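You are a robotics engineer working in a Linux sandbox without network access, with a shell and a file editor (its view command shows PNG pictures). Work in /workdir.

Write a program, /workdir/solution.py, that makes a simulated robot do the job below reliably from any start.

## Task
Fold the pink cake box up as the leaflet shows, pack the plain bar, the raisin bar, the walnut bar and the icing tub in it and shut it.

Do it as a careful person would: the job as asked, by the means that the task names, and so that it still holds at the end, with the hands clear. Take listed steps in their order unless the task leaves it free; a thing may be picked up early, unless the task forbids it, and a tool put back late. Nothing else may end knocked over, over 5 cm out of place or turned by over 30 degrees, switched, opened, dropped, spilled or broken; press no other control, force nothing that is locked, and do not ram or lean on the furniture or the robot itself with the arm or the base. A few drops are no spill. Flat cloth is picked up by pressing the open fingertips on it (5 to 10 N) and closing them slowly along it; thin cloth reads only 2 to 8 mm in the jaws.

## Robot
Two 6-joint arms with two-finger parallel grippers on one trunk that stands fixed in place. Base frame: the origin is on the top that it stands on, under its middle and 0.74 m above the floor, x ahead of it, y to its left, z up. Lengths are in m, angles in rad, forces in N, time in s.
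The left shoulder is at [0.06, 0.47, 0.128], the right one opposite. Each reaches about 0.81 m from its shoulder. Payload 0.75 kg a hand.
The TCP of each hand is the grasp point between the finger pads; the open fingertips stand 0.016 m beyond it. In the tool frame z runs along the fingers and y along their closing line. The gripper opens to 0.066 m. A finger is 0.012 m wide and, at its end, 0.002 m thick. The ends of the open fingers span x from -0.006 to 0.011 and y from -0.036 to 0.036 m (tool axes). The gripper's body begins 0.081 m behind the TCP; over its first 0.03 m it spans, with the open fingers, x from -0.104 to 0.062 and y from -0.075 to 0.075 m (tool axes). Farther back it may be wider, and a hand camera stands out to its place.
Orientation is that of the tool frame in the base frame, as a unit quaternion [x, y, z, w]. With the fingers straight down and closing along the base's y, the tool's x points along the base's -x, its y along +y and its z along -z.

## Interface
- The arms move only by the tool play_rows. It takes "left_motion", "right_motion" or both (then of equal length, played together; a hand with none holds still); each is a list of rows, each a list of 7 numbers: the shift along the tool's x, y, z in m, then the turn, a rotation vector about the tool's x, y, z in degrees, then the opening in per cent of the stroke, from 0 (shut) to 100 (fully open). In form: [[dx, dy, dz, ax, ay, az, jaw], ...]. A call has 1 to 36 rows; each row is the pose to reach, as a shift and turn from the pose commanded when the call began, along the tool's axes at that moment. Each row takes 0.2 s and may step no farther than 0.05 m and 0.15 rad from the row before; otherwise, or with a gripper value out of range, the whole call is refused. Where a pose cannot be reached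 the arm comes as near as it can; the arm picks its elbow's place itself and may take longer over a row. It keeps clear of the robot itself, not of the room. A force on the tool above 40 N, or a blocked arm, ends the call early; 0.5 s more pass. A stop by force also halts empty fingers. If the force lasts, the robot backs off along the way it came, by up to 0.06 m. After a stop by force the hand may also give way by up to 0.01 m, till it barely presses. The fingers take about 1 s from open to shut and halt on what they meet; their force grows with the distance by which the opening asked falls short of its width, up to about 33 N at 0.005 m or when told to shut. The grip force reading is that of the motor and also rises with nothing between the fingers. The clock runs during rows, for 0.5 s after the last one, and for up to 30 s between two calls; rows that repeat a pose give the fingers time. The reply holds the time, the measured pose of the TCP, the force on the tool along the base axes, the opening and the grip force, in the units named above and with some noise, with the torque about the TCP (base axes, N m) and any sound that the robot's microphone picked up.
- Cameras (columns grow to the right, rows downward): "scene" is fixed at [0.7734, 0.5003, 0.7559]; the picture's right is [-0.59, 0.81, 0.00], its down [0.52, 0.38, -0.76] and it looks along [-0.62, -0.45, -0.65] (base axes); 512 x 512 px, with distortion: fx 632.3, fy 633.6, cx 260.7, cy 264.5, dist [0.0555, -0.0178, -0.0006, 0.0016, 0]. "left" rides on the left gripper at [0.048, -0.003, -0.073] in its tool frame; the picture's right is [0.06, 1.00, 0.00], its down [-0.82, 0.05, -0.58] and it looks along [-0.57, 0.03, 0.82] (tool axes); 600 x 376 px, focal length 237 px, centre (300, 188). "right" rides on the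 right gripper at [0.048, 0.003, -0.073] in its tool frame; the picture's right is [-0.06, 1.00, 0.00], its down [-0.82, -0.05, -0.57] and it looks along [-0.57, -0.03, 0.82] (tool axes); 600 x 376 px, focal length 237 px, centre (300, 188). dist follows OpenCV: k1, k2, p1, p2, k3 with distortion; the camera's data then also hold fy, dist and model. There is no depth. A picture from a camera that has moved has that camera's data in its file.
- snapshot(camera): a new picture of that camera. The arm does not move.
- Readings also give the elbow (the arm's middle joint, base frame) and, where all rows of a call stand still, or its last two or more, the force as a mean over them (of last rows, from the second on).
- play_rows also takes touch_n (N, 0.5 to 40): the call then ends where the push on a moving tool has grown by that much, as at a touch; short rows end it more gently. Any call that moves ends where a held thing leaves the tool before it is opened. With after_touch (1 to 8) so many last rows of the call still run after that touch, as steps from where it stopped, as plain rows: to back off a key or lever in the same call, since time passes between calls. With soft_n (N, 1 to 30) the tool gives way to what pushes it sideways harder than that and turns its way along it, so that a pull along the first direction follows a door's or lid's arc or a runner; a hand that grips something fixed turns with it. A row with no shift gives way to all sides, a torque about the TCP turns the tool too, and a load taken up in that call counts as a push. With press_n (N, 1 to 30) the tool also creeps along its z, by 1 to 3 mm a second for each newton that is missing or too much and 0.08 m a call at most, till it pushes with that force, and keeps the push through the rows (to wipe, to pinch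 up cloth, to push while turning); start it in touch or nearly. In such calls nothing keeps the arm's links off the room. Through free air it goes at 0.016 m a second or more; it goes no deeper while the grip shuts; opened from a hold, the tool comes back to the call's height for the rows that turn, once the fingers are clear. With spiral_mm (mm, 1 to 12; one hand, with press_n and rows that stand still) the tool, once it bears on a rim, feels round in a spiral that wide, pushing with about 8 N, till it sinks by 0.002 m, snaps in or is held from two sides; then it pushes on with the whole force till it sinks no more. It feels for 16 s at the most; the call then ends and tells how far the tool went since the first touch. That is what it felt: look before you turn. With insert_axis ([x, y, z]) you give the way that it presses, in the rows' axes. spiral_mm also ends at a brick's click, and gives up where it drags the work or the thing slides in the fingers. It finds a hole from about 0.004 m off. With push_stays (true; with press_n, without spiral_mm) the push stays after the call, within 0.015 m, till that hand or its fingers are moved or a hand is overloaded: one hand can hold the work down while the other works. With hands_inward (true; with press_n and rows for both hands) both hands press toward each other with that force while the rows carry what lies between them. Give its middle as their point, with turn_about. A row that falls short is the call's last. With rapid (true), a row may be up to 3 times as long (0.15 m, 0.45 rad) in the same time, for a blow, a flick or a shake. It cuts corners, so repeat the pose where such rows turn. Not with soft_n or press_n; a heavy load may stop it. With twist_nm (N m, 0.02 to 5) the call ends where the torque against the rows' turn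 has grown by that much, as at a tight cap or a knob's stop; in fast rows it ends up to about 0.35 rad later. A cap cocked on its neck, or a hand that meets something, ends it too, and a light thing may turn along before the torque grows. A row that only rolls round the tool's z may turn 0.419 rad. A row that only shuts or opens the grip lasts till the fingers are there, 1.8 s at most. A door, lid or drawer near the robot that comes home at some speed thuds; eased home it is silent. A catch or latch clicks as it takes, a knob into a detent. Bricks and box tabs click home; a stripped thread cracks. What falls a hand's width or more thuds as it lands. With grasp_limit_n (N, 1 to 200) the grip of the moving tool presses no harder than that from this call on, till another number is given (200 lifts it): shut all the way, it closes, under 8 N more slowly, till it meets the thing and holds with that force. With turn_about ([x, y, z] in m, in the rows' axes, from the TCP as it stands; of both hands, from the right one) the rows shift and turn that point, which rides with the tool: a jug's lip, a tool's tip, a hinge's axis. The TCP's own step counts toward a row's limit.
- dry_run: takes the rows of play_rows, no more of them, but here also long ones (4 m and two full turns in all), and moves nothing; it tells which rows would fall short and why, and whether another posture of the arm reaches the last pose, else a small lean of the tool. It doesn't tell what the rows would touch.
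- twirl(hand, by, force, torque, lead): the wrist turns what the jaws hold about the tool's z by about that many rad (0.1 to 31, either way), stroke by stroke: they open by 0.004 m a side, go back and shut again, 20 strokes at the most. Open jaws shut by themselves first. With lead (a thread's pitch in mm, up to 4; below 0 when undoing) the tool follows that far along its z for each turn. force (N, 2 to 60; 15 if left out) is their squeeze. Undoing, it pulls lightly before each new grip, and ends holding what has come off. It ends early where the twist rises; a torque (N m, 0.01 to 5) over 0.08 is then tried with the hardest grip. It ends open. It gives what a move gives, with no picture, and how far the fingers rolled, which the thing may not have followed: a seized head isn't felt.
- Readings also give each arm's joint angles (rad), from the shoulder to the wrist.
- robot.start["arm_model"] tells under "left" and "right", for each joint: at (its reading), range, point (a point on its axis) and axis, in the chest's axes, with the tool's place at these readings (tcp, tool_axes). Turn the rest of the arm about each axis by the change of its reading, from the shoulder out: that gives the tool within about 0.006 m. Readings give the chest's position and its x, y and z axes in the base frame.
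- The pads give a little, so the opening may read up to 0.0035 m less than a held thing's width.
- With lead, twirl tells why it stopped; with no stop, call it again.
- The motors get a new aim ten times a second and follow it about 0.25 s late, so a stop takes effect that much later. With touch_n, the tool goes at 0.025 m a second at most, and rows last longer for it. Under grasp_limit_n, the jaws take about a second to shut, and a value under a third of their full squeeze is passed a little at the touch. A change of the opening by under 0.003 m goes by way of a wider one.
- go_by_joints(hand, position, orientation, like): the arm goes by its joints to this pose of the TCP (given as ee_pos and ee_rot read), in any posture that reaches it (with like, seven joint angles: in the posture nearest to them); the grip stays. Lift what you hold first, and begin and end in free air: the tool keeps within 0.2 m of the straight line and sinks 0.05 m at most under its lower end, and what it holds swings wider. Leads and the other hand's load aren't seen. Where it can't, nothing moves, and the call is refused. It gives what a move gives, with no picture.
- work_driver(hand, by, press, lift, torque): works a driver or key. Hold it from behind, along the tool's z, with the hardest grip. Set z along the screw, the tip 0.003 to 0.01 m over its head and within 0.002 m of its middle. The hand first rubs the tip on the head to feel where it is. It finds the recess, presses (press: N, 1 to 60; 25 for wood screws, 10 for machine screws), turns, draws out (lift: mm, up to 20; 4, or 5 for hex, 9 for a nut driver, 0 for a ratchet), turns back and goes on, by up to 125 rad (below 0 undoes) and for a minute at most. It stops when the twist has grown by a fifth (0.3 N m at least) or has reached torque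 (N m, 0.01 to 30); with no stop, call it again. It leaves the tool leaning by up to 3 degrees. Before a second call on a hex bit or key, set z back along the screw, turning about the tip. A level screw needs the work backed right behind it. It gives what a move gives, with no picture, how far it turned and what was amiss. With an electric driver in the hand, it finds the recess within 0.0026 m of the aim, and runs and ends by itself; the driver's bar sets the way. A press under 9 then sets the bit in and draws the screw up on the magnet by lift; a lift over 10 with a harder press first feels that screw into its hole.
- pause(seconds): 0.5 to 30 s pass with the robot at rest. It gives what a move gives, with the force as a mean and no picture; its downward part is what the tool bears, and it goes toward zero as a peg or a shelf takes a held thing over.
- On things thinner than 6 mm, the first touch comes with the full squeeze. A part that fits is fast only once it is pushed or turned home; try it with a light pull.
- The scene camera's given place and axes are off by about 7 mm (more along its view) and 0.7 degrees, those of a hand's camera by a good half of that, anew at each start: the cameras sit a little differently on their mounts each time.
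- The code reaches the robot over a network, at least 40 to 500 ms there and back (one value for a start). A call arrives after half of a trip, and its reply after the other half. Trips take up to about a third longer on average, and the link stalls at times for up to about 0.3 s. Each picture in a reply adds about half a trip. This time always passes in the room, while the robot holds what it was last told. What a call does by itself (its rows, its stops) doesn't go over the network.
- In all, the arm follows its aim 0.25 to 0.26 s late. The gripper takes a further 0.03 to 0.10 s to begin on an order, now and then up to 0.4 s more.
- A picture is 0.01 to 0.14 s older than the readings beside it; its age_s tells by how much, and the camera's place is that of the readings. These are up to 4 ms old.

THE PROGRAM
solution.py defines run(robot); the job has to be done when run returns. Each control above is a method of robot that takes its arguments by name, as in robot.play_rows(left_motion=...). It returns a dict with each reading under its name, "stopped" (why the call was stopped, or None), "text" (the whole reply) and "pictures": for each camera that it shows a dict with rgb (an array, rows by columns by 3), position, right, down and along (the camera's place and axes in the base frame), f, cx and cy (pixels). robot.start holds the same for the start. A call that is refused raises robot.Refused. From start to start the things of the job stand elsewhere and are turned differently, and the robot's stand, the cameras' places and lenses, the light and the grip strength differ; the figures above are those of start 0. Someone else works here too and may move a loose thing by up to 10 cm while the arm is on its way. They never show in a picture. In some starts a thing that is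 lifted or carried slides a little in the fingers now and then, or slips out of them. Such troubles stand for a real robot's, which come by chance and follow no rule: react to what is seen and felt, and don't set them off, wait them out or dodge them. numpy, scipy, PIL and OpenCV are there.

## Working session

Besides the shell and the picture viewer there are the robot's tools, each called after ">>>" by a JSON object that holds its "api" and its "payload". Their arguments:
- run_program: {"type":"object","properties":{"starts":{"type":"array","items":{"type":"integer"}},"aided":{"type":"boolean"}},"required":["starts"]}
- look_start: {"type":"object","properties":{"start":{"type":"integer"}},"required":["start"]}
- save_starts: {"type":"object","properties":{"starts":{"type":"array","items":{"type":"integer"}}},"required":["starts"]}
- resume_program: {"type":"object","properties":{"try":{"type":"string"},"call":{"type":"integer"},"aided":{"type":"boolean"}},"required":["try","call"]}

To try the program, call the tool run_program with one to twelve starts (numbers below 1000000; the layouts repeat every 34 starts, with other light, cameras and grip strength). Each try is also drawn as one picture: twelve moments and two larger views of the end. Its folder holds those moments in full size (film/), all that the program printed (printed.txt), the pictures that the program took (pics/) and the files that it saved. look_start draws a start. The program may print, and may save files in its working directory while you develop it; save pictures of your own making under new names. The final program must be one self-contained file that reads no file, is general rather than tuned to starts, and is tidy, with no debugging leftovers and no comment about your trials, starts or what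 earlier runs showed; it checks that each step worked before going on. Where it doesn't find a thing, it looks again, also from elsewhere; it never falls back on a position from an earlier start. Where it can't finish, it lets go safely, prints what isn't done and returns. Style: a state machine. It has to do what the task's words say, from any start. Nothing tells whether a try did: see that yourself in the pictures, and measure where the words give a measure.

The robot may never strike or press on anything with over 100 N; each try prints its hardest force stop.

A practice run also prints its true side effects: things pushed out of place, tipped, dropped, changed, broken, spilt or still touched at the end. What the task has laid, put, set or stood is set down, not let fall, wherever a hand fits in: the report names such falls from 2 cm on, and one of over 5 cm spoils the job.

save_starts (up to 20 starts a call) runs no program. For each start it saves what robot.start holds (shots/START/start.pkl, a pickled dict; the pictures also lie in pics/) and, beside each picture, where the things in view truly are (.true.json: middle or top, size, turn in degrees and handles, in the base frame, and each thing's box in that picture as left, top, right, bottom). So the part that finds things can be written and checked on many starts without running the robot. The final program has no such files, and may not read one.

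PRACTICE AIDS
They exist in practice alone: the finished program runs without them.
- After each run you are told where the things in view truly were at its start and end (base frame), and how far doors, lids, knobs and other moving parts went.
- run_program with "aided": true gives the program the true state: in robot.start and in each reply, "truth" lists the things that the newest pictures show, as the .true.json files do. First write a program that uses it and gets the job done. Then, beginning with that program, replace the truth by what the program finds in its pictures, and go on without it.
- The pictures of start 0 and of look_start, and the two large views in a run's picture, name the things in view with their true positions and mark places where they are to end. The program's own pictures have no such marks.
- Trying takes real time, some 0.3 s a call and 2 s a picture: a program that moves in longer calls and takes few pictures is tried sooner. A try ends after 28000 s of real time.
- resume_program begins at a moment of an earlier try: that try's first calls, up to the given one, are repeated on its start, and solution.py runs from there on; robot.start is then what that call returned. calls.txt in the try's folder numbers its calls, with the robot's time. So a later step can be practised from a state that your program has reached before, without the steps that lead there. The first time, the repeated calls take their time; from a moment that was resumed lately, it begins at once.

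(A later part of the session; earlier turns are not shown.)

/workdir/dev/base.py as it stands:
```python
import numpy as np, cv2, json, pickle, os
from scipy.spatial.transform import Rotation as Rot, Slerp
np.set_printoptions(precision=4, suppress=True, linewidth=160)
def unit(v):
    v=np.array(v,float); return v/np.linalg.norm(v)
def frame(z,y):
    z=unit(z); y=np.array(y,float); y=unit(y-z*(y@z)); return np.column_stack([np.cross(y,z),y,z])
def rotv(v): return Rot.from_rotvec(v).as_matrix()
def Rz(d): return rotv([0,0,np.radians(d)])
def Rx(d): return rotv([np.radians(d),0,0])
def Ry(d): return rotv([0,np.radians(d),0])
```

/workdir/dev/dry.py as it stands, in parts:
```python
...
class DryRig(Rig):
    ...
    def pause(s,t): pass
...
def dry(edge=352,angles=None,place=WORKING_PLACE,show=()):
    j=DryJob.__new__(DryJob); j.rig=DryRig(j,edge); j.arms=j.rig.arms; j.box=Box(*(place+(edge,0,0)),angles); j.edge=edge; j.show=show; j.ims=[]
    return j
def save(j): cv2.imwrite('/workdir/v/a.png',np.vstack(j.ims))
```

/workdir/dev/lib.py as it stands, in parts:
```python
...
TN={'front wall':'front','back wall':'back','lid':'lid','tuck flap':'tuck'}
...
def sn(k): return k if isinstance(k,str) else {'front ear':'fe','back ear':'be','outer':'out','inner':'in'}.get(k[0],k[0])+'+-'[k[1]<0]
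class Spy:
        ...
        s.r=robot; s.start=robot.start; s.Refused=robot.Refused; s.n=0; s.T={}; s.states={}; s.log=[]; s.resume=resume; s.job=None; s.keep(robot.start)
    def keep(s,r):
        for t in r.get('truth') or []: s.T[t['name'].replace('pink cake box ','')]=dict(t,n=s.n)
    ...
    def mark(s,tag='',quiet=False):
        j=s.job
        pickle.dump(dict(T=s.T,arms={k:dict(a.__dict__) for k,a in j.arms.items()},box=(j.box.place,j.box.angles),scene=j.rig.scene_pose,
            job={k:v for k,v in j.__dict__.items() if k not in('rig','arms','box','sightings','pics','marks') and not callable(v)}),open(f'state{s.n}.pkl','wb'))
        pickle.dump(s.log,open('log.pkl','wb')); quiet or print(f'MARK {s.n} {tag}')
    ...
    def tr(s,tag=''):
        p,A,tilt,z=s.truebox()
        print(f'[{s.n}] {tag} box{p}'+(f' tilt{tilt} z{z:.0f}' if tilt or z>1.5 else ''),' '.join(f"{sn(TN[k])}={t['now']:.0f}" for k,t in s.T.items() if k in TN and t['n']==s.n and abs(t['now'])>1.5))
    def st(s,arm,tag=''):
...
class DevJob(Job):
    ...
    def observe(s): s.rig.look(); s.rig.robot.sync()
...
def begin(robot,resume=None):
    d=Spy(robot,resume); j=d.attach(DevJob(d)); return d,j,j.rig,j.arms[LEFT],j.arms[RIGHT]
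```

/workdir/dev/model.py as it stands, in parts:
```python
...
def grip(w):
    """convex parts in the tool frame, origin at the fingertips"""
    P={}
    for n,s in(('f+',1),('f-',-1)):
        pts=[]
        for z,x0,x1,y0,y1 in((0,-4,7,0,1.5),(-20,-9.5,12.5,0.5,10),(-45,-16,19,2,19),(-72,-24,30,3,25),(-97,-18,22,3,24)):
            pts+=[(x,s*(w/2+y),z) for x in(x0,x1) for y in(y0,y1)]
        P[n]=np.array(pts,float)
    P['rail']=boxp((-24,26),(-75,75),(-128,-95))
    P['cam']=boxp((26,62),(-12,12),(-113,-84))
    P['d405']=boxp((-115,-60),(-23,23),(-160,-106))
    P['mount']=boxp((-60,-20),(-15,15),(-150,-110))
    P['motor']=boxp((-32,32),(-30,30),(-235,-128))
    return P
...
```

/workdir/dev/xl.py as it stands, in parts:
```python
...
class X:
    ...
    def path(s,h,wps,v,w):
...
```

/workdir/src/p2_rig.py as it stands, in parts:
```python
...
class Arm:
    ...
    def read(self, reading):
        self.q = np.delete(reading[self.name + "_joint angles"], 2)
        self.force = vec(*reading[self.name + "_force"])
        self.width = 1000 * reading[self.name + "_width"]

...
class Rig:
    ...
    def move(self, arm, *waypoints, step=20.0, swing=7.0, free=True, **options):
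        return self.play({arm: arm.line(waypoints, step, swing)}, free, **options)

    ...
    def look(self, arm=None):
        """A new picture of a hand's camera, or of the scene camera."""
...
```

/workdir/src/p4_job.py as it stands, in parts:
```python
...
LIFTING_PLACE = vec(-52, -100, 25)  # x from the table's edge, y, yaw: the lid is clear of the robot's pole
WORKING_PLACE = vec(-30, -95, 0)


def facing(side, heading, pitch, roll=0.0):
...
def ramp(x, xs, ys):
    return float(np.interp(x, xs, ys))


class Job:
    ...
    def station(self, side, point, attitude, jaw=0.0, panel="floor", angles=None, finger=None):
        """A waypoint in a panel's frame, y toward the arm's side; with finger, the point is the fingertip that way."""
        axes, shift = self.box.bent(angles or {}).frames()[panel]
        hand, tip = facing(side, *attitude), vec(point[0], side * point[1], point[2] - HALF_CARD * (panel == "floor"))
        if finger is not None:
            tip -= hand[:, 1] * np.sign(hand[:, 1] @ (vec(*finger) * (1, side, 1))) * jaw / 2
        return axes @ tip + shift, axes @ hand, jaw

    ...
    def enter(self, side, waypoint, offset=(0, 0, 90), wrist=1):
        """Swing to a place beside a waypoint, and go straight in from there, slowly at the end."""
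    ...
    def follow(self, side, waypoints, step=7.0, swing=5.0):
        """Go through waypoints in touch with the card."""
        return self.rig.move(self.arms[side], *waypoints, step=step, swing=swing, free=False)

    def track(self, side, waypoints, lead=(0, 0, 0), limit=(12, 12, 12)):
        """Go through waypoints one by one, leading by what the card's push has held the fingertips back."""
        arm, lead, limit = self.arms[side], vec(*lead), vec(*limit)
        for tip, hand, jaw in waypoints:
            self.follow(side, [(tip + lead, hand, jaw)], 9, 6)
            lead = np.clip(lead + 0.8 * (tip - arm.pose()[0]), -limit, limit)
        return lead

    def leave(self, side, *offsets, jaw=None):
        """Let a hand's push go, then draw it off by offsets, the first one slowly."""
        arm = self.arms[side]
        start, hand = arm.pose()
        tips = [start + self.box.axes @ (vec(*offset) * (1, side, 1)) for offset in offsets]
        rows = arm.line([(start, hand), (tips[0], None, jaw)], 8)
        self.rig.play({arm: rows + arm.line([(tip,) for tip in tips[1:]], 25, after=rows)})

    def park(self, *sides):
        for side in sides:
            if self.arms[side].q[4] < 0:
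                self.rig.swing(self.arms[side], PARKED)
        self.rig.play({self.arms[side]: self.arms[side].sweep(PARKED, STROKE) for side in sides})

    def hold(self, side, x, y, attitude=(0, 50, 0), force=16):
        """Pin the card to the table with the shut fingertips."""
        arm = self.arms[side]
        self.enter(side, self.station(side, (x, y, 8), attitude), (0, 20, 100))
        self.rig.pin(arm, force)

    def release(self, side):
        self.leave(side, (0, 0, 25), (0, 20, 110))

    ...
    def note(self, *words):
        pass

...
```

View /workdir/runs/034_start12/film.png

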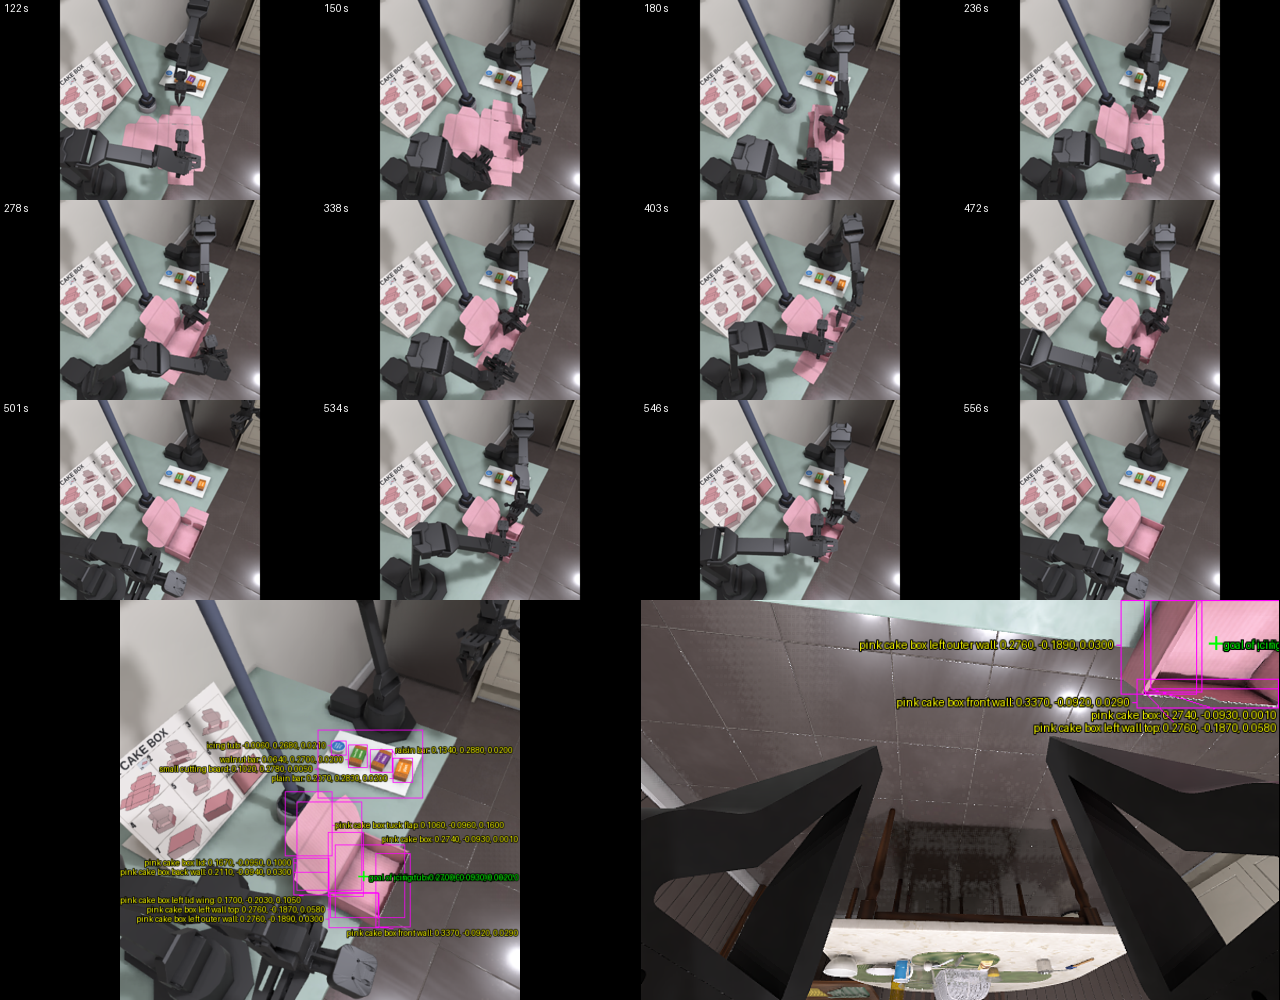

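View /workdir/start0/pics/000_scene.png

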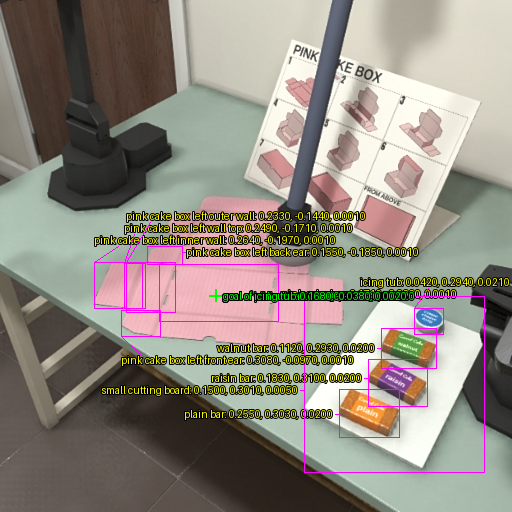

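```bash
cd /workdir; cat shots/12/pics/000_scene.true.json | head -c 5000; ls v cal
```

```text
{"time_s": 0.0, "things": [{"name": "pink cake box", "centre": [0.168, -0.125, 0.001], "size": [0.191, 0.122, 0.002], "yaw": 85.0, "tilt": 0, "foot_top_z": [0.0, 0.002], "box": [209, 302, 314, 406]}, {"name": "plain bar", "centre": [0.207, 0.283, 0.02], "size": [0.075, 0.04, 0.02], "yaw": 98.0, "tilt": 0, "foot_top_z": [0.01, 0.03], "box": [349, 202, 374, 233]}, {"name": "pink cake box inside", "top": [0.164, -0.125, 0.002], "size": [0.152, 0.096], "yaw": 85.0}, {"name": "raisin bar", "centre": [0.134, 0.288, 0.02], "size": [0.075, 0.04, 0.02], "yaw": 90.0, "tilt": 0, "foot_top_z": [0.01, 0.03], "box": [320, 191, 348, 220]}, {"name": "walnut bar", "centre": [0.064, 0.27, 0.02], "size": [0.075, 0.04, 0.02], "yaw": 99.0, "tilt": 0, "foot_top_z": [0.01, 0.03], "box": [292, 185, 316, 214]}, {"name": "icing tub", "centre": [-0.006, 0.268, 0.021], "size": [0.046, 0.046, 0.021], "yaw": 95.0, "tilt": 0, "foot_top_z": [0.01, 0.031], "box": [270, 180, 289, 198]}, {"name": "pink cake box left front ear", "centre": [0.245, -0.253, 0.001], "handles": [[0.239, -0.274, 0.001]], "moves": "turns", "axis": [-1.0, 0.09, 0.0], "pivot": [0.249, -0.226, 0.001], "now": -0.0, "shut_open": [90.0, 0.0], "box": [246, 405, 286, 443]}, {"name": "pink cake box left inner wall", "centre": [0.151, -0.31, 0.001], "handles": [[0.15, -0.33, 0.001]], "moves": "turns", "axis": [-1.0, 0.09, 0.0], "pivot": [0.154, -0.282, 0.001], "now": 0.0, "shut_open": [90.0, 0.0], "box": [172, 397, 240, 458]}, {"name": "pink cake box left wall top", "centre": [0.154, -0.28, 0.001], "moves": "turns", "axis": [-1.0, 0.09, 0.0], "pivot": [0.154, -0.277, 0.001], "now": 0.0, "shut_open": [90.0, 0.0], "box": [190, 395, 242, 433]}, {"name":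 "small cutting board", "centre": [0.102, 0.278, 0.005], "size": [0.18, 0.28, 0.01], "yaw": 95.0, "tilt": 0, "foot_top_z": [0.0, 0.01], "box": [253, 166, 387, 253]}, {"name": "pink cake box left outer wall", "centre": [0.157, -0.249, 0.001], "moves": "turns", "axis": [-1.0, 0.09, 0.0], "pivot": [0.159, -0.221, 0.001], "now": 0.0, "shut_open": [90.0, 0.0], "box": [190, 371, 261, 432]}, {"name": "pink cake box front wall", "centre": [0.257, -0.133, 0.001], "moves": "turns", "axis": [-0.09, -1.0, 0.0], "pivot": [0.229, -0.131, 0.001], "now": 0.0, "shut_open": [90.0, 0.0], "box": [262, 332, 338, 422]}, {"name": "pink cake box left back ear", "centre": [0.07, -0.237, 0.001], "handles": [[0.072, -0.26, 0.001]], "moves": "turns", "axis": [-1.0, 0.09, 0.0], "pivot": [0.07, -0.21, 0.001], "now": 0.0, "shut_open": [90.0, 0.0], "box": [175, 356, 209, 392]}]}cal:
fits.pkl
out.txt
tex.png

v:
a.png
m0.png
m1.png
m2.png
r.png
s0.png
```

```bash
cd /workdir
cat runs/034_start12/printed.txt | tail -40
python - <<'E'
import re
p='/workdir/src/p4_job.py'
s=open(p).read()
s=s.replace('''WORKING_PLACE = vec(-30, -95, 0)
''','''WORKING_PLACE = vec(-30, -95, 0)
PACKING_PLACE = vec(-68, -25, 0)
''')
s+='''

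    def shift_tray(self, goal):
        """Slide the tray to a place by its left wall."""
        def grip(jaw):
            return self.station(LEFT, (0, 93.5, 38), (0, 86, 90), jaw)

        self.enter(LEFT, grip(44), (0, 0, 70))
        self.follow(LEFT, [grip(0)] * 3)
        self.note("gripped")
        self.box = Box(*(goal + vec(self.edge, 0, 0)), self.box.angles)
        self.follow(LEFT, [grip(0)], 8, 3)
        self.follow(LEFT, [grip(30)] * 2)
        self.leave(LEFT, (0, 0, 30), (0, 20, 110))
        self.note("shifted")

    def wing(self, side):
        """Sweep a wing round with one finger and pinch it toward the lid."""
        rest = self.box.angles["lid"]

        def sweep(angle, behind=None):
            radius = ramp(angle, (0, 90, 130, 159), (38, 36, 38, 50))
            y, z = 88 + radius * cos(angle) + 2 * sin(angle), radius * sin(angle) + ramp(angle, (0, 90, 159), (-5, 0, 1))
            lid = ramp(angle, (0, 15, 35, 70, 110, 159), (rest, -28, -20, -20, -28, -50))
            behind = behind or ramp(angle, (30, 90, 110, 145), (0, 22, 20, 1.5))
            jaw = z + behind if angle > 30 else 0
            return self.station(side, (-188, y, z), (-35, 0, -90), jaw, "lid", {"lid": lid}, (0, 0, 1))

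        self.enter(side, self.station(side, (-188, 126, -28), (-35, 0, -90), 0, "lid"), (0, 50, 50))
        self.follow(side, [sweep(angle) for angle in (0, 15, 30)], 12)
        self.note("30", {("wing", side): 30, "lid": -22})
        lead = self.track(side, [sweep(angle) for angle in (45, 60)])
        self.note("60", {("wing", side): 60, "lid": -20})
        lead = self.track(side, [sweep(angle) for angle in (75, 90)], lead)
        self.note("90", {("wing", side): 90, "lid": -24})
        lead = self.track(side, [sweep(angle) for angle in (105, 120)], lead)
        self.note("120", {("wing", side): 120, "lid": -32})
        self.track(side, [sweep(angle) for angle in (135, 148, 159)], lead)
        self.note("159", {("wing", side): 159, "lid": -50})
        self.rig.pause(6)
        self.follow(side, [self.station(side, (-188, y, 24), (-35, 0, -90), 62, "lid", {"lid": -42}) for y in (45, 75)], 12)
        self.note("open", {("wing", side): 90, "lid": -42})
        self.leave(side, (-10, 30, 15), (-20, 70, 70))
        self.note("wing")
'''
open(p,'w').write(s)
E
cat > dev/t_dry.py <<'E'
from dry import *
TRAY={'back':86,'lid':-41,'front':87,**{(k,s):90 for k in('outer','top','inner','front ear','back ear') for s in SIDES}}
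for edge in(303,352):
    j=dry(edge,TRAY,show=('30','90','159') if edge==303 else ()); j.qs=True
    j.shift_tray(PACKING_PLACE); j.park(*SIDES)
    for side in SIDES:
        j.hold(-side,10,25,(20,62,0)); j.wing(side); j.release(-side); j.park(*SIDES); j.note('parked')
    if j.ims: j.ims=j.ims[:3]; save(j)
E
cd dev; time python t_dry.py
```

```text
[268]  box[275. -92.   2.] fe-=90 in-=100 top-=79 out-=90 front=89 be-=90 lid=-40 wing-=12
[282] up box[275. -93.   2.] fe-=90 in-=96 top-=83 out-=90 front=89 be-=90 back=84 out+=78 top+=16 in+=7
[282]     r tip[ -8.6 -28.3   4.6] F[ 1.6  0.8 16.1] w0
[282]     l tip[ -0.1 120.5  87.6] F[-1.2  3.1  0.1] w43
[287] nearly box[275. -93.   2.] in-=96 top-=83 out-=90 be-=90 back=84 out+=90 fe+=90 be+=90 top+=49 in+=14
[287]     l tip[ 0.6 89.7 62.2] F[-1.3  2.5  1.1] w57
[290] level box[275. -93.   2.] fe-=90 in-=96 top-=83 out-=90 be-=90 back=84 out+=90 fe+=90 be+=90 top+=77 in+=13
[290]     l tip[-0.6 80.  49.2] F[-2.2  3.   1.2] w46
[294] dipped box[275. -92.   2.] in-=96 top-=83 front=89 back=85 out+=90 fe+=90 be+=90 top+=95 in+=24 wing-=12 wing+=-6
[294]     r tip[ -6.8 -95.4 150.2] F[ 0.1  0.8 -2.6] w0
[294]     l tip[-0.5 81.9 37.8] F[-2.2  3.1  1.1] w37
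[298] down box[273. -92.   1.] top-=83 front=89 back=86 out+=89 fe+=90 be+=90 top+=96 in+=68 wing-=12 wing+=-6
[298]     l tip[-0.7 90.5 23.4] F[ 1.3 -3.9  3.5] w15
[300] pinched box[274. -95.   1.] tilt1 z4 top-=83 front=87 back=86 out+=90 fe+=90 be+=90 top+=70 in+=110 wing-=12 wing+=-6
[300]     l tip[-0.  92.8 25.7] F[-0.3  0.7 -2.3] w5
[302] let go box[274. -93.   1.] top-=83 front=87 back=86 out+=90 fe+=90 be+=90 top+=74 in+=103 wing-=12 wing+=-6
[305]  box[274. -93.   1.] fe-=90 in-=96 top-=83 out-=90 front=87 be-=90 lid=-41 wing-=12
MARK 305 side
gripped l[2, 69, 64] 
shifted l[2, 77, 64] l.f+/out+=12@6 l.f-/top+=12@6 l.f-/in+=11@6
30 r[-164, 7, 134] l[33, 41, -73] r.sing=7@12 r.SELF=-6@10 l.f+/front=9@9 l.f+/top+=10@9 l.f+/in+=10@9 l.f-/fe+=10@9 l.f-/out+=5@9 l.f-/top+=2@9 l.f-/in+=1@9 l.cam/fe+=6@9 l.cam/out+=2@9 l.cam/top+=2@9 l.cam/in+=5@9 r.q3=11@12
60 r[-167, 7, 140] l[33, 41, -73] r.q3=5@13 r.sing=7@13
90 r[-140, 14, 113] l[33, 41, -73] r.sing=9@15
120 r[-129, 25, 100] l[33, 41, -73] 
159 r[-124, 47, 91] l[33, 41, -73] 
open r[-125, 35, 92] l[33, 41, -73] 
wing r[-80, 38, 46] l[33, 41, -73] r.f+/lid=5@23 r.f+/wing-=5@23 r.f-/wing-=7@23
parked  l.f+/front=9@24 l.f+/top+=10@24 l.f+/in+=10@24 l.f-/fe+=10@24 l.f-/out+=5@24 l.f-/top+=2@24 l.f-/in+=1@24 l.cam/fe+=6@24 l.cam/out+=2@24 l.cam/top+=2@24 l.cam/in+=5@24
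30 r[37, 39, -81] l[-151, 10, 124] r.f+/fe-=10@27 r.f+/out-=5@27 r.f+/top-=2@27 r.f+/in-=1@27 r.f-/front=9@27 r.f-/top-=10@27 r.f-/in-=10@27 r.cam/fe-=6@27 r.cam/out-=2@27 r.cam/top-=2@27 r.cam/in-=5@27 l.sing=10@30
60 r[37, 39, -81] l[-153, 10, 128] l.sing=10@31
90 r[37, 39, -81] l[-137, 15, 111] l.sing=11@33
120 r[37, 39, -81] l[-128, 25, 99] 
159 r[37, 39, -81] l[-124, 44, 88] 
open r[37, 39, -81] l[-125, 34, 91] 
wing r[37, 39, -81] l[-89, 34, 54] l.f+/wing+=7@41 l.f-/lid=5@41 l.f-/wing+=5@41
parked  r.f+/fe-=10@42 r.f+/out-=5@42 r.f+/top-=2@42 r.f+/in-=1@42 r.f-/front=9@42 r.f-/top-=10@42 r.f-/in-=10@42 r.cam/fe-=6@42 r.cam/out-=2@42 r.cam/top-=2@42 r.cam/in-=5@42
gripped l[2, 73, 60] 
shifted l[2, 79, 58] l.f+/out+=12@6 l.f-/top+=12@6 l.f-/in+=11@6
30 r[121, 14, -160] l[32, 47, -76] dq=-277@12 r.SELF=-23@10 l.f+/front=9@9 l.f+/top+=10@9 l.f+/in+=10@9 l.f-/fe+=10@9 l.f-/out+=5@9 l.f-/top+=2@9 l.f-/in+=1@9 l.cam/fe+=6@9 l.cam/out+=2@9 l.cam/top+=2@9 l.cam/in+=5@9 r.q2=12@10 r.q3=5@12 r.q5=-2@12
60 r[123, 13, -159] l[32, 47, -76] 
90 r[161, 12, 163] l[32, 47, -76] dq=-286@16 r.q5=-2@16 r.sing=12@16
120 r[-158, 19, 121] l[32, 47, -76] dq=-291@17 r.q3=-3@17
159 r[-139, 42, 98] l[32, 47, -76] 
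open r[-147, 28, 105] l[32, 47, -76] 
wing r[-82, 18, 38] l[32, 47, -76] r.f+/lid=5@23 r.f+/wing-=5@23 r.f-/wing-=7@23
parked  l.f+/front=9@24 l.f+/top+=10@24 l.f+/in+=10@24 l.f-/fe+=10@24 l.f-/out+=5@24 l.f-/top+=2@24 l.f-/in+=1@24 l.cam/fe+=6@24 l.cam/out+=2@24 l.cam/top+=2@24 l.cam/in+=5@24
30 r[35, 44, -83] l[147, 11, 178] dq=-282@30 r.f+/fe-=10@27 r.f+/out-=5@27 r.f+/top-=2@27 r.f+/in-=1@27 r.f-/front=9@27 r.f-/top-=10@27 r.f-/in-=10@27 r.cam/fe-=6@27 r.cam/out-=3@27 r.cam/top-=2@27 r.cam/in-=5@27 l.sing=11@30 l.q3=3@30 l.q5=-3@30
60 r[35, 44, -83] l[146, 11, -178] dq=-298@31 l.q5=-5@31 l.sing=11@32
90 r[35, 44, -83] l[-179, 12, 146] dq=-289@33 l.q5=4@33 l.sing=10@33 l.q3=-4@34
120 r[35, 44, -83] l[-150, 20, 114] l.q3=4@35
159 r[35, 44, -83] l[-136, 40, 95] 
open r[35, 44, -83] l[-142, 28, 102] 
wing r[35, 44, -83] l[-98, 20, 56] l.f+/wing+=7@41 l.f-/lid=5@41 l.f-/wing+=5@41
parked  r.f+/fe-=10@42 r.f+/out-=5@42 r.f+/top-=2@42 r.f+/in-=1@42 r.f-/front=9@42 r.f-/top-=10@42 r.f-/in-=10@42 r.cam/fe-=6@42 r.cam/out-=3@42 r.cam/top-=2@42 r.cam/in-=5@42
real	1m14.907s
user	1m13.800s
sys	0m0.353s
```

```bash
cd /workdir; sed -i 's/(-35, 0, -90)/(-56, 0, -90)/g; s/(-188, y, z)/(ramp(angle, (90, 159), (-186, -198)), y, z)/; s/(-188, y, 24)/(-198, y, 24)/; s/(-188, 126, -28)/(-186, 126, -28)/; s/(38, 36, 38, 50)/(38, 36, 36, 40)/; s/for y in (45, 75)/for y in (55, 80)/' src/p4_job.py
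sed -i 's/j.hold(-side,10,25,(20,62,0))/j.hold(-side,18,15,(0,72,90))/' dev/t_dry.py; cd dev; time python t_dry.py
```

```text
gripped l[2, 69, 64] 
shifted l[2, 77, 64] l.f+/out+=12@6 l.f-/top+=12@6 l.f-/in+=11@6
30 r[-40, 30, 17] l[11, 44, 58] r.f-/wing-=10@11
60 r[-37, 29, 15] l[11, 44, 58] 
90 r[-49, 31, 28] l[11, 44, 58] 
120 r[-64, 39, 42] l[11, 44, 58] 
159 r[-81, 56, 58] l[11, 44, 58] 
open r[-73, 48, 49] l[11, 44, 58] r.rail/tuck=8@22
wing l[11, 44, 58] r.f+/lid=5@23 r.f+/tuck=9@23 r.f+/wing-=6@23 r.f-/wing-=7@23
parked  
30 r[13, 40, 53] l[-42, 29, 20] l.f+/wing+=10@29
60 r[13, 40, 53] l[-38, 29, 17] 
90 r[13, 40, 53] l[-49, 31, 28] 
120 r[13, 40, 53] l[-63, 38, 40] l.d405/pole=7@36
159 r[13, 40, 53] l[-80, 54, 54] l.d405/pole=-19@38
open r[13, 40, 53] l[-72, 47, 47] l.rail/tuck=8@40 l.d405/pole=-19@40
wing r[13, 40, 53] l.f+/wing+=7@41 l.f-/lid=5@41 l.f-/tuck=9@41 l.f-/wing+=6@41 l.d405/pole=-1@41
parked  
gripped l[2, 73, 60] 
shifted l[2, 79, 58] l.f+/out+=12@6 l.f-/top+=12@6 l.f-/in+=11@6
30 r[-27, 23, -4] l[12, 48, 53] r.f-/wing-=10@11
60 r[-24, 23, -6] l[12, 48, 53] 
90 r[-41, 24, 12] l[12, 48, 53] 
120 r[-64, 30, 35] l[12, 48, 53] 
159 r[-87, 49, 58] l[12, 48, 53] 
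open r[-77, 40, 45] l[12, 48, 53] r.rail/tuck=8@22
wing l[12, 48, 53] r.f+/lid=5@23 r.f+/tuck=9@23 r.f+/wing-=6@23 r.f-/wing-=7@23
parked  
30 r[14, 44, 47] l[-32, 24, 3] l.f+/wing+=10@29
60 r[14, 44, 47] l[-28, 24, 0] 
90 r[14, 44, 47] l[-43, 25, 15] 
120 r[14, 44, 47] l[-63, 31, 34] 
159 r[14, 44, 47] l[-86, 48, 54] l.d405/pole=-12@39
open r[14, 44, 47] l[-76, 39, 44] l.rail/tuck=8@40 l.d405/pole=-6@40
wing r[14, 44, 47] l.f+/wing+=7@41 l.f-/lid=5@41 l.f-/tuck=9@41 l.f-/wing+=6@41
parked  
real	1m10.894s
user	1m9.653s
sys	0m0.411s
```

```bash
cd /workdir; sed -i "s/P\['cam'\]=boxp((26,62),(-12,12),(-113,-84))/P['cam']=boxp((26,62),(-12,12),(-113,-92))/" dev/model.py
cat > dev/t_dry.py <<'E'
from dry import *
TRAY={'back':86,'lid':-41,'front':87,**{(k,s):90 for k in('outer','top','inner','front ear','back ear') for s in SIDES}}
for edge in(303,352):
    j=dry(edge,TRAY,show=('30','90','159') if edge==303 else ()); j.qs=True
    for side in SIDES:
        j.hold(-side,18,15,(0,72,90)); j.wing(side); j.release(-side); j.park(*SIDES); j.note('parked')
    if j.ims: j.ims=j.ims[:3]; save(j)
E
cd dev; time python t_dry.py
```

```text
30 r[-17, 27, -18] l[9, 56, 60] r.SELF=-11@3 r.f-/wing-=10@4
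60 r[-15, 26, -17] l[9, 56, 60] 
90 r[-35, 26, 5] l[9, 56, 60] 
120 r[-62, 33, 33] l[9, 56, 60] 
159 r[-85, 53, 61] l[9, 56, 60] 
open r[-73, 44, 44] l[9, 56, 60] r.rail/tuck=8@15
wing l[9, 56, 60] r.f+/lid=5@16 r.f+/tuck=9@16 r.f+/wing-=6@16 r.f-/wing-=7@16
parked  
30 r[18, 38, 39] l[-36, 27, 10] l.d405/pole=-12@22 l.f+/wing+=10@22
60 r[18, 38, 39] l[-31, 28, 6] 
90 r[18, 38, 39] l[-42, 29, 16] 
120 r[18, 38, 39] l[-58, 35, 30] 
159 r[18, 38, 39] l[-80, 49, 46] l.rail/pole=-14@32 l.d405/pole=-16@32 l.mount/pole=-6@32 l.motor/pole=-0@32
open r[18, 38, 39] l[-71, 42, 39] l.rail/pole=-5@33 l.rail/tuck=8@33 l.d405/pole=-12@33 l.mount/pole=1@33 l.motor/pole=5@33
wing r[18, 38, 39] l.f+/wing+=7@34 l.f-/lid=5@34 l.f-/tuck=9@34 l.f-/wing+=6@34 l.d405/pole=-17@34
parked  
30 r[8, 23, -52] l[10, 62, 56] r.SELF=-2@4 r.f-/wing-=10@4
60 r[8, 23, -49] l[10, 62, 56] 
90 r[-15, 19, -25] l[10, 62, 56] 
120 r[-58, 22, 20] l[10, 62, 56] 
159 r[-94, 44, 61] l[10, 62, 56] 
open r[-78, 31, 39] l[10, 62, 56] r.rail/tuck=8@15
wing l[10, 62, 56] r.f+/lid=5@16 r.f+/tuck=9@16 r.f+/wing-=6@16 r.f-/wing-=7@16
parked  
30 r[18, 43, 34] l[-26, 24, -5] l.f+/wing+=10@22
60 r[18, 43, 34] l[-22, 25, -8] 
90 r[18, 43, 34] l[-34, 26, 4] 
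120 r[18, 43, 34] l[-56, 30, 23] 
159 r[18, 43, 34] l[-84, 43, 46] 
open r[18, 43, 34] l[-73, 35, 35] l.rail/tuck=8@33
wing r[18, 43, 34] l.f+/wing+=7@34 l.f-/lid=5@34 l.f-/tuck=9@34 l.f-/wing+=6@34
parked  
real	0m53.169s
user	0m52.730s
sys	0m0.279s
```

```bash
cd /workdir; python - <<'E'
p='/workdir/src/p4_job.py'
s=open(p).read()
s=s[:s.index('    def wing(self, side):')]
s+='''    def wing(self, side):
        """Sweep a wing round with one finger and pinch it toward the lid, which yields to near upright."""
        def finger(x, y, z, jaw=0.0):
            return self.station(side, (x, y, z), (-56, 0, -90), jaw, "lid", {"lid": -20}, (0, 0, 1))

        start = 68 * sin(self.box.angles["lid"] + 20)

        def sweep(angle):
            radius = ramp(angle, (0, 90, 130, 159), (38, 36, 36, 40))
            z = radius * sin(angle) + ramp(angle, (0, 15, 35, 90, 159), (start - 5, start / 3 - 5, -3, -2, 1))
            jaw = z + ramp(angle, (30, 90, 110, 145), (0, 26, 22, 1.5)) if angle > 30 else 0
            return finger(ramp(angle, (90, 159), (-186, -198)), 88 + radius * cos(angle) + 2 * sin(angle), z, jaw)

        self.enter(side, finger(-184, 126, start - 28), (0, 40, 20))
        self.follow(side, [sweep(angle) for angle in (0, 15, 30)], 12)
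        self.note("30", {("wing", side): 30, "lid": -22})
        lead = self.track(side, [sweep(angle) for angle in (45, 60)])
        self.note("60", {("wing", side): 60, "lid": -20})
        lead = self.track(side, [sweep(angle) for angle in (75, 90)], lead)
        self.note("90", {("wing", side): 90, "lid": -20})
        lead = self.track(side, [sweep(angle) for angle in (105, 120)], lead)
        self.note("120", {("wing", side): 120, "lid": -20})
        self.track(side, [sweep(angle) for angle in (135, 148, 159)], lead)
        self.note("159", {("wing", side): 159, "lid": -20})
        self.rig.pause(6)
        self.follow(side, [finger(-198, 56, 24, 62), finger(-198, 85, 24, 62)], 12)
        self.note("open", {("wing", side): 90, "lid": -38})
        self.leave(side, (-5, 30, 15), (-10, 70, 70))
        self.note("wing")
'''
open(p,'w').write(s)
E
cat > dev/t_dry.py <<'E'
from dry import *
TRAY={'back':86,'lid':-41,'front':87,**{(k,s):90 for k in('outer','top','inner','front ear','back ear') for s in SIDES}}
for edge in(303,):
    j=dry(edge,TRAY,PACKING_PLACE,show=('30','90','159') if edge==303 else ()); j.qs=True
    for side in SIDES:
        j.hold(-side,18,15,(0,72,90)); j.wing(side); j.release(-side); j.park(*SIDES); j.note('parked')
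    if j.ims: j.ims=j.ims[:3]; save(j)
E
cd dev; time python t_dry.py
```

```text
30 r[-35, 29, 12] l[11, 44, 58] r.f-/wing-=4@4
60 r[-37, 29, 16] l[11, 44, 58] 
90 r[-39, 29, 19] l[11, 44, 58] 
120 r[-38, 30, 17] l[11, 44, 58] 
159 r[-37, 31, 17] l[11, 44, 58] r.rail/tuck=7@14
open r[-40, 32, 22] l[11, 44, 58] r.rail/tuck=8@15
wing r[-29, 50, 9] l[11, 44, 58] r.f+/lid=4@16 r.f+/tuck=8@16 r.f+/wing-=4@16 r.f-/wing-=1@16
parked  
30 r[13, 40, 53] l[-37, 28, 16] l.f+/wing+=5@22
60 r[13, 40, 53] l[-39, 29, 18] 
90 r[13, 40, 53] l[-40, 29, 20] 
120 r[13, 40, 53] l[-38, 30, 18] 
159 r[13, 40, 53] l[-37, 32, 16] l.rail/tuck=7@32
open r[13, 40, 53] l[-40, 32, 22] l.rail/tuck=8@33
wing r[13, 40, 53] l[-30, 46, 11] l.f+/wing+=1@34 l.f-/lid=4@34 l.f-/tuck=8@34 l.f-/wing+=4@34
parked  
real	0m28.247s
user	0m27.990s
sys	0m0.242s
```

```bash
cd /workdir; cat > solution.py <<'E'
import sys; sys.path.insert(0,'/workdir/dev')
from lib import *
def run(robot):
    d,j,rig,L,R=begin(robot,('034_start12',305)); j.observe(); d.tr()
    j.pics=j.marks=True
    j.shift_tray(PACKING_PLACE); j.park(*SIDES); j.observe(); d.tr(); d.mark('shifted')
    for side in SIDES:
        j.hold(-side,18,15,(0,72,90)); j.wing(side); j.release(-side); j.park(*SIDES); j.observe(); d.tr(); d.mark('wing')
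E
```

```text
(no output)
```

>>> {"api": "resume_program", "payload": {"try": "034_start12", "call": 305, "aided": true}}

```text
start 12: the program ran to its end; ended at 674 s after 78 calls; force stops 0; side effects: none; picture: runs/035_start12/film.png
truly, at the start (base frame, m): pink cake box middle [0.168, -0.125, 0.001], turned 85.0 degrees; plain bar middle [0.207, 0.283, 0.02], turned 98.0 degrees; pink cake box inside top [0.164, -0.125, 0.002], turned 85.0 degrees; raisin bar middle [0.134, 0.288, 0.02], turned 90.0 degrees; walnut bar middle [0.064, 0.27, 0.02], turned 99.0 degrees; icing tub middle [-0.006, 0.268, 0.021], turned 95.0 degrees; pink cake box left front ear middle [0.245, -0.253, 0.001], turned to -0.0 degrees (shut 90.0, open 0.0); pink cake box left inner wall middle [0.151, -0.31, 0.001], turned to 0.0 degrees (shut 90.0, open 0.0); pink cake box left wall top middle [0.154, -0.28, 0.001], turned to 0.0 degrees (shut 90.0, open 0.0); small cutting board middle [0.102, 0.278, 0.005], turned 95.0 degrees; pink cake box left outer wall middle [0.157, -0.249, 0.001], turned to 0.0 degrees (shut 90.0, open 0.0); pink cake box front wall middle [0.257, -0.133, 0.001], turned to 0.0 degrees (shut 90.0, open 0.0); pink cake box left back ear middle [0.07, -0.237, 0.001], turned to 0.0 degrees (shut 90.0, open 0.0)
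truly, at the end (base frame, m): pink cake box middle [0.236, -0.023, 0.001], turned 89.0 degrees; plain bar middle [0.207, 0.283, 0.02], turned 98.0 degrees; pink cake box inside top [0.232, -0.023, 0.002], turned 89.0 degrees; raisin bar middle [0.134, 0.288, 0.02], turned 90.0 degrees; walnut bar middle [0.064, 0.27, 0.02], turned 99.0 degrees; icing tub middle [-0.006, 0.268, 0.021], turned 95.0 degrees; pink cake box left lid wing middle [0.177, -0.13, 0.12], turned to 14.4 degrees (shut 90.0, open 0.0); small cutting board middle [0.102, 0.278, 0.005], turned 95.0 degrees; pink cake box right lid wing middle [0.176, 0.087, 0.12], turned to 1.2 degrees (shut 90.0, open 0.0); pink cake box left wall top middle [0.234, -0.117, 0.058], turned to 83.9 degrees (shut 90.0, open 0.0); pink cake box left outer wall middle [0.234, -0.119, 0.03], turned to 89.5 degrees (shut 90.0, open 0.0); pink cake box right wall top middle [0.238, 0.071, 0.058], turned to 85.9 degrees (shut 90.0, open 0.0); pink cake box tuck flap middle [0.17, -0.022, 0.203], turned to -0.0 degrees (shut 90.0, open 0.0); pink cake box right front ear middle [0.272, 0.07, 0.029], turned to 89.5 degrees (shut 90.0, open 0.0); pink cake box right outer wall middle [0.238, 0.073, 0.03], turned to 89.5 degrees (shut 90.0, open 0.0); pink cake box right inner wall middle [0.238, 0.068, 0.03], turned to 93.4 degrees (shut 90.0, open 0.0)
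truly, parts that move: pink cake box left front ear turns from 90 (shut) to 0 (open) degrees: -0 at the start, -0 to -0 on the way, -0 at the end; pink cake box left inner wall turns from 90 (shut) to 0 (open) degrees: 0 at the start, 0 to 0 on the way, 0 at the end; pink cake box left wall top turns from 90 (shut) to 0 (open) degrees: 0 at the start, 0 to 83.9 on the way, 83.9 at the end; pink cake box left outer wall turns from 90 (shut) to 0 (open) degrees: 0 at the start, 0 to 89.6 on the way, 89.5 at the end; pink cake box front wall turns from 90 (shut) to 0 (open) degrees: 0 at the start, 0 to 88.7 on the way, 88.6 at the end; pink cake box left back ear turns from 90 (shut) to 0 (open) degrees: 0 at the start, 0 to 0 on the way, 0 at the end; pink cake box left lid wing turns from 90 (shut) to 0 (open) degrees: 11.6 at the start, 11.6 to 23.7 on the way, 14.4 at the end; pink cake box tuck flap turns from 90 (shut) to 0 (open) degrees: -0 at the start, -0 to -0 on the way, -0 at the end
-=12 wing+=-6
MARK 316 shifted
[329] 30 box[236. -24.  -1.] top-=84 out-=90 front=89 back=91 out+=90 fe+=90 be+=90 top+=86 in+=93 wing-=22
[329]     r tip[ -82.6 -121.4  124.9] F[-1.  -3.  -0.5] w0
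[329]     l tip[15.3 18.3  0.9] F[ 0.7 -2.  16.9] w0
[332] 60 box[236. -24.  -1.] top-=84 out-=90 front=89 back=91 out+=90 fe+=90 be+=90 top+=86 in+=93 wing-=20
[332]     r tip[ -86.3 -108.2  122.3] F[ 0.1 -3.8 -1.5] w42
[335] 90 box[236. -24.  -1.] top-=84 front=89 back=91 out+=90 fe+=90 be+=90 top+=86 in+=93 wing-=15
[335]     r tip[-89.8 -89.8 121.6] F[ 0.2 -2.1 -0.6] w60
[338] 120 box[236. -24.  -1.] front=89 back=91 out+=90 fe+=90 be+=90 top+=86 lid=-3 in+=93 wing-=14
[338]     r tip[-89.9 -71.8 126.8] F[ 0.2 -2.7 -0.1] w46
[342] 159 box[236. -24.  -1.] front=89 back=91 out+=90 fe+=90 be+=90 top+=86 lid=-8 in+=93 wing-=14
[342]     r tip[-91.5 -51.2 134.1] F[ 0.3 -2.4 -0.6] w17
[345] open box[236. -24.  -1.] front=89 back=91 out+=90 fe+=90 be+=90 top+=86 lid=-9 in+=93 wing-=14
[345]     r tip[-105.5  -85.2  127.2] F[ 0.5  3.2 -0.9] w62
[347] wing box[236. -24.  -1.] top-=84 out-=90 front=89 back=91 out+=90 fe+=90 be+=90 top+=86 in+=93 wing-=14
[350]  box[236. -24.  -1.] top-=84 out-=90 out+=90 fe+=90 top+=86 wing-=14 wing+=-6
MARK 350 wing
[362] 30 box[236. -24.  -1.] top-=84 out-=90 front=89 back=91 out+=90 fe+=90 be+=90 top+=86 lid=-2 in+=93
[362]     r tip[ 17.9 -20.3   0.8] F[ 1.2  1.4 15.6] w0
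[362]     l tip[-67.8 120.9 128. ] F[ 0.1  3.2 -0.7] w0
[365] 60 box[236. -24.  -1.] top-=84 out-=90 front=89 back=91 out+=90 fe+=90 be+=90 top+=86 lid=5 in+=93 wing+=6
[365]     l tip[-74.4 108.6 123.7] F[-0.9  3.8 -0.1] w42
[368] 90 box[236. -24.  -1.] top-=84 out-=90 front=89 back=91 out+=90 fe+=90 be+=90 top+=86 lid=10 in+=93 wing+=2
[368]     l tip[-77.8  90.4 124.3] F[-0.1  2.9 -0.4] w60
[371] 120 box[236. -24.  -1.] top-=84 out-=90 front=89 back=91 out+=90 fe+=90 be+=90 top+=86 lid=7 in+=93
[371]     l tip[-75.8  71.7 128.3] F[-0.9  3.1 -0.9] w46
[375] 159 box[236. -24.  -1.] top-=84 out-=90 front=89 back=91 out+=90 fe+=90 be+=90 top+=86 in+=93
[375]     l tip[-77.2  51.9 136.1] F[-0.2  3.  -0.2] w17
[378] open box[236. -24.  -1.] top-=84 out-=90 front=89 back=91 out+=90 fe+=90 be+=90 top+=86 in+=93
[378]     l tip[-93.6  85.2 132.5] F[ 0.6 -3.3  0.5] w62
[380] wing box[236. -24.  -1.] top-=84 out-=90 front=89 back=91 out+=90 fe+=90 be+=90 top+=86 lid=-4 in+=93
[383]  box[236. -23.  -1.] top-=84 out-=90 out+=90 fe+=90 top+=86 in+=93 wing-=14
MARK 383 wing
```

```bash
cd /workdir
python - <<'E'
p='/workdir/src/p4_job.py'
s=open(p).read()
s=s[:s.index('    def wing(self, side):')]
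s+='''    def wing(self, side):
        """Grip a wing and twist it in, then sweep it on with one finger and pinch it toward the lid."""
        def twist(angle, jaw, back=0.0, lid=-15):
            point = (-118 - 82 * cos(lid + 15) - back * cos(15), 118 + back * sin(15), 82 * sin(lid + 15))
            return self.station(side, point, (-75, 0, -90), jaw, ("wing", side), {"lid": -15, ("wing", side): angle})

        def finger(x, y, z, jaw=0.0):
            return self.station(side, (x, y, z), (-56, 0, -90), jaw, "lid", {"lid": -15}, (0, 0, 1))

        def sweep(angle):
            radius = ramp(angle, (90, 130, 159), (36, 36, 40))
            z = radius * sin(angle) + ramp(angle, (50, 90, 159), (-4, -2, 1))
            jaw = z + ramp(angle, (50, 90, 110, 145), (-4, 26, 22, 1.5))
            return finger(ramp(angle, (90, 159), (-188, -198)), 88 + radius * cos(angle) + 2 * sin(angle), z, jaw)

        self.enter(side, twist(0, 56, 0, self.box.angles["lid"]), (-20, 15, 55))
        self.follow(side, [twist(0, 0)] * 3)
        self.note("gripped", {"lid": -15})
        self.follow(side, [twist(angle, 0) for angle in range(14, 113, 14)], 9, 7)
        self.note("twisted", {("wing", side): 112})
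        self.rig.pause(2)
        self.follow(side, [twist(90, 0), twist(70, 0), twist(62, 24)], 9, 7)
        self.note("let go", {("wing", side): 60})
        self.rig.move(self.arms[side], twist(62, 24, 42), finger(-235, 135, 18, 20), finger(-190, 128, 16, 20))
        self.note("beside")
        self.follow(side, [sweep(50)])
        lead = self.track(side, [sweep(angle) for angle in (62, 76, 90)])
        self.note("90", {("wing", side): 90})
        lead = self.track(side, [sweep(angle) for angle in (105, 120)], lead)
        self.note("120", {("wing", side): 120})
        self.track(side, [sweep(angle) for angle in (135, 148, 159)], lead)
        self.note("159", {("wing", side): 159})
        self.rig.pause(6)
        self.follow(side, [finger(-198, 56, 20, 62), finger(-198, 85, 20, 62)], 12)
        self.note("open", {("wing", side): 90, "lid": -38})
        self.leave(side, (-5, 30, 15), (-10, 70, 70))
        self.note("wing")
'''
open(p,'w').write(s)
E
sed -i "s/show=('30','90','159')/show=('gripped','twisted','159')/" dev/t_dry.py; cd dev; time python t_dry.py
```

```text
gripped r[-21, 55, 4] l[11, 44, 58] 
twisted r[-6, 83, -123] l[11, 44, 58] r.rail/tuck=9@6
let go r[-4, 67, -77] l[11, 44, 58] r.rail/tuck=12@7
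beside r[-21, 29, -1] l[11, 44, 58] r.f+/wing-=10@8
90 r[-24, 28, 4] l[11, 44, 58] 
120 r[-24, 29, 4] l[11, 44, 58] 
159 r[-24, 30, 5] l[11, 44, 58] r.rail/tuck=7@17
open r[-28, 30, 10] l[11, 44, 58] r.rail/tuck=8@18
wing r[-20, 49, 1] l[11, 44, 58] r.f+/lid=1@19 r.f+/tuck=7@19 r.f+/wing-=1@19 r.f-/wing-=1@19
parked  
gripped r[13, 40, 53] l[-21, 56, 4] 
twisted r[13, 40, 53] l[-6, 88, -122] l.rail/tuck=9@27
let go r[13, 40, 53] l[-4, 69, -75] l.rail/tuck=12@28
beside r[13, 40, 53] l[-24, 28, 4] l.f-/wing+=10@29
90 r[13, 40, 53] l[-26, 28, 7] 
120 r[13, 40, 53] l[-25, 29, 6] 
159 r[13, 40, 53] l[-24, 31, 6] l.rail/tuck=7@38
open r[13, 40, 53] l[-28, 30, 12] l.rail/tuck=8@39
wing r[13, 40, 53] l[-21, 46, 3] l.f+/wing+=2@40 l.f-/lid=1@40 l.f-/tuck=7@40 l.f-/wing+=1@40
parked  
real	0m28.487s
user	0m28.090s
sys	0m0.307s
```

```bash
cd /workdir; cat > solution.py <<'E'
import sys; sys.path.insert(0,'/workdir/dev')
from lib import *
def run(robot):
    d,j,rig,L,R=begin(robot,('035_start12',316)); j.observe(); d.tr()
    j.pics=j.marks=True
    for side in SIDES:
        j.hold(-side,18,15,(0,72,90)); j.wing(side); j.release(-side); j.park(*SIDES); j.observe(); rig.look(R); d.tr(); d.mark('wing')
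E
python - <<'E'
p='/workdir/dev/lib.py'
s=open(p).read()
s=s.replace('''if k in TN and t['n']==s.n and abs(t['now'])>1.5))''','''if k in TN and t['n']==s.n and abs(t['now'])>1.5 and (not s.only or sn(TN[k]).rstrip('+-') in s.only)))''')
s=s.replace("    def keep(s,r):","    only=None\n    def keep(s,r):")
open(p,'w').write(s)
E
sed -i "s/j.pics=j.marks=True/j.pics=j.marks=True; d.only=('lid','wing','tuck','back')/" solution.py
```

```text
(no output)
```

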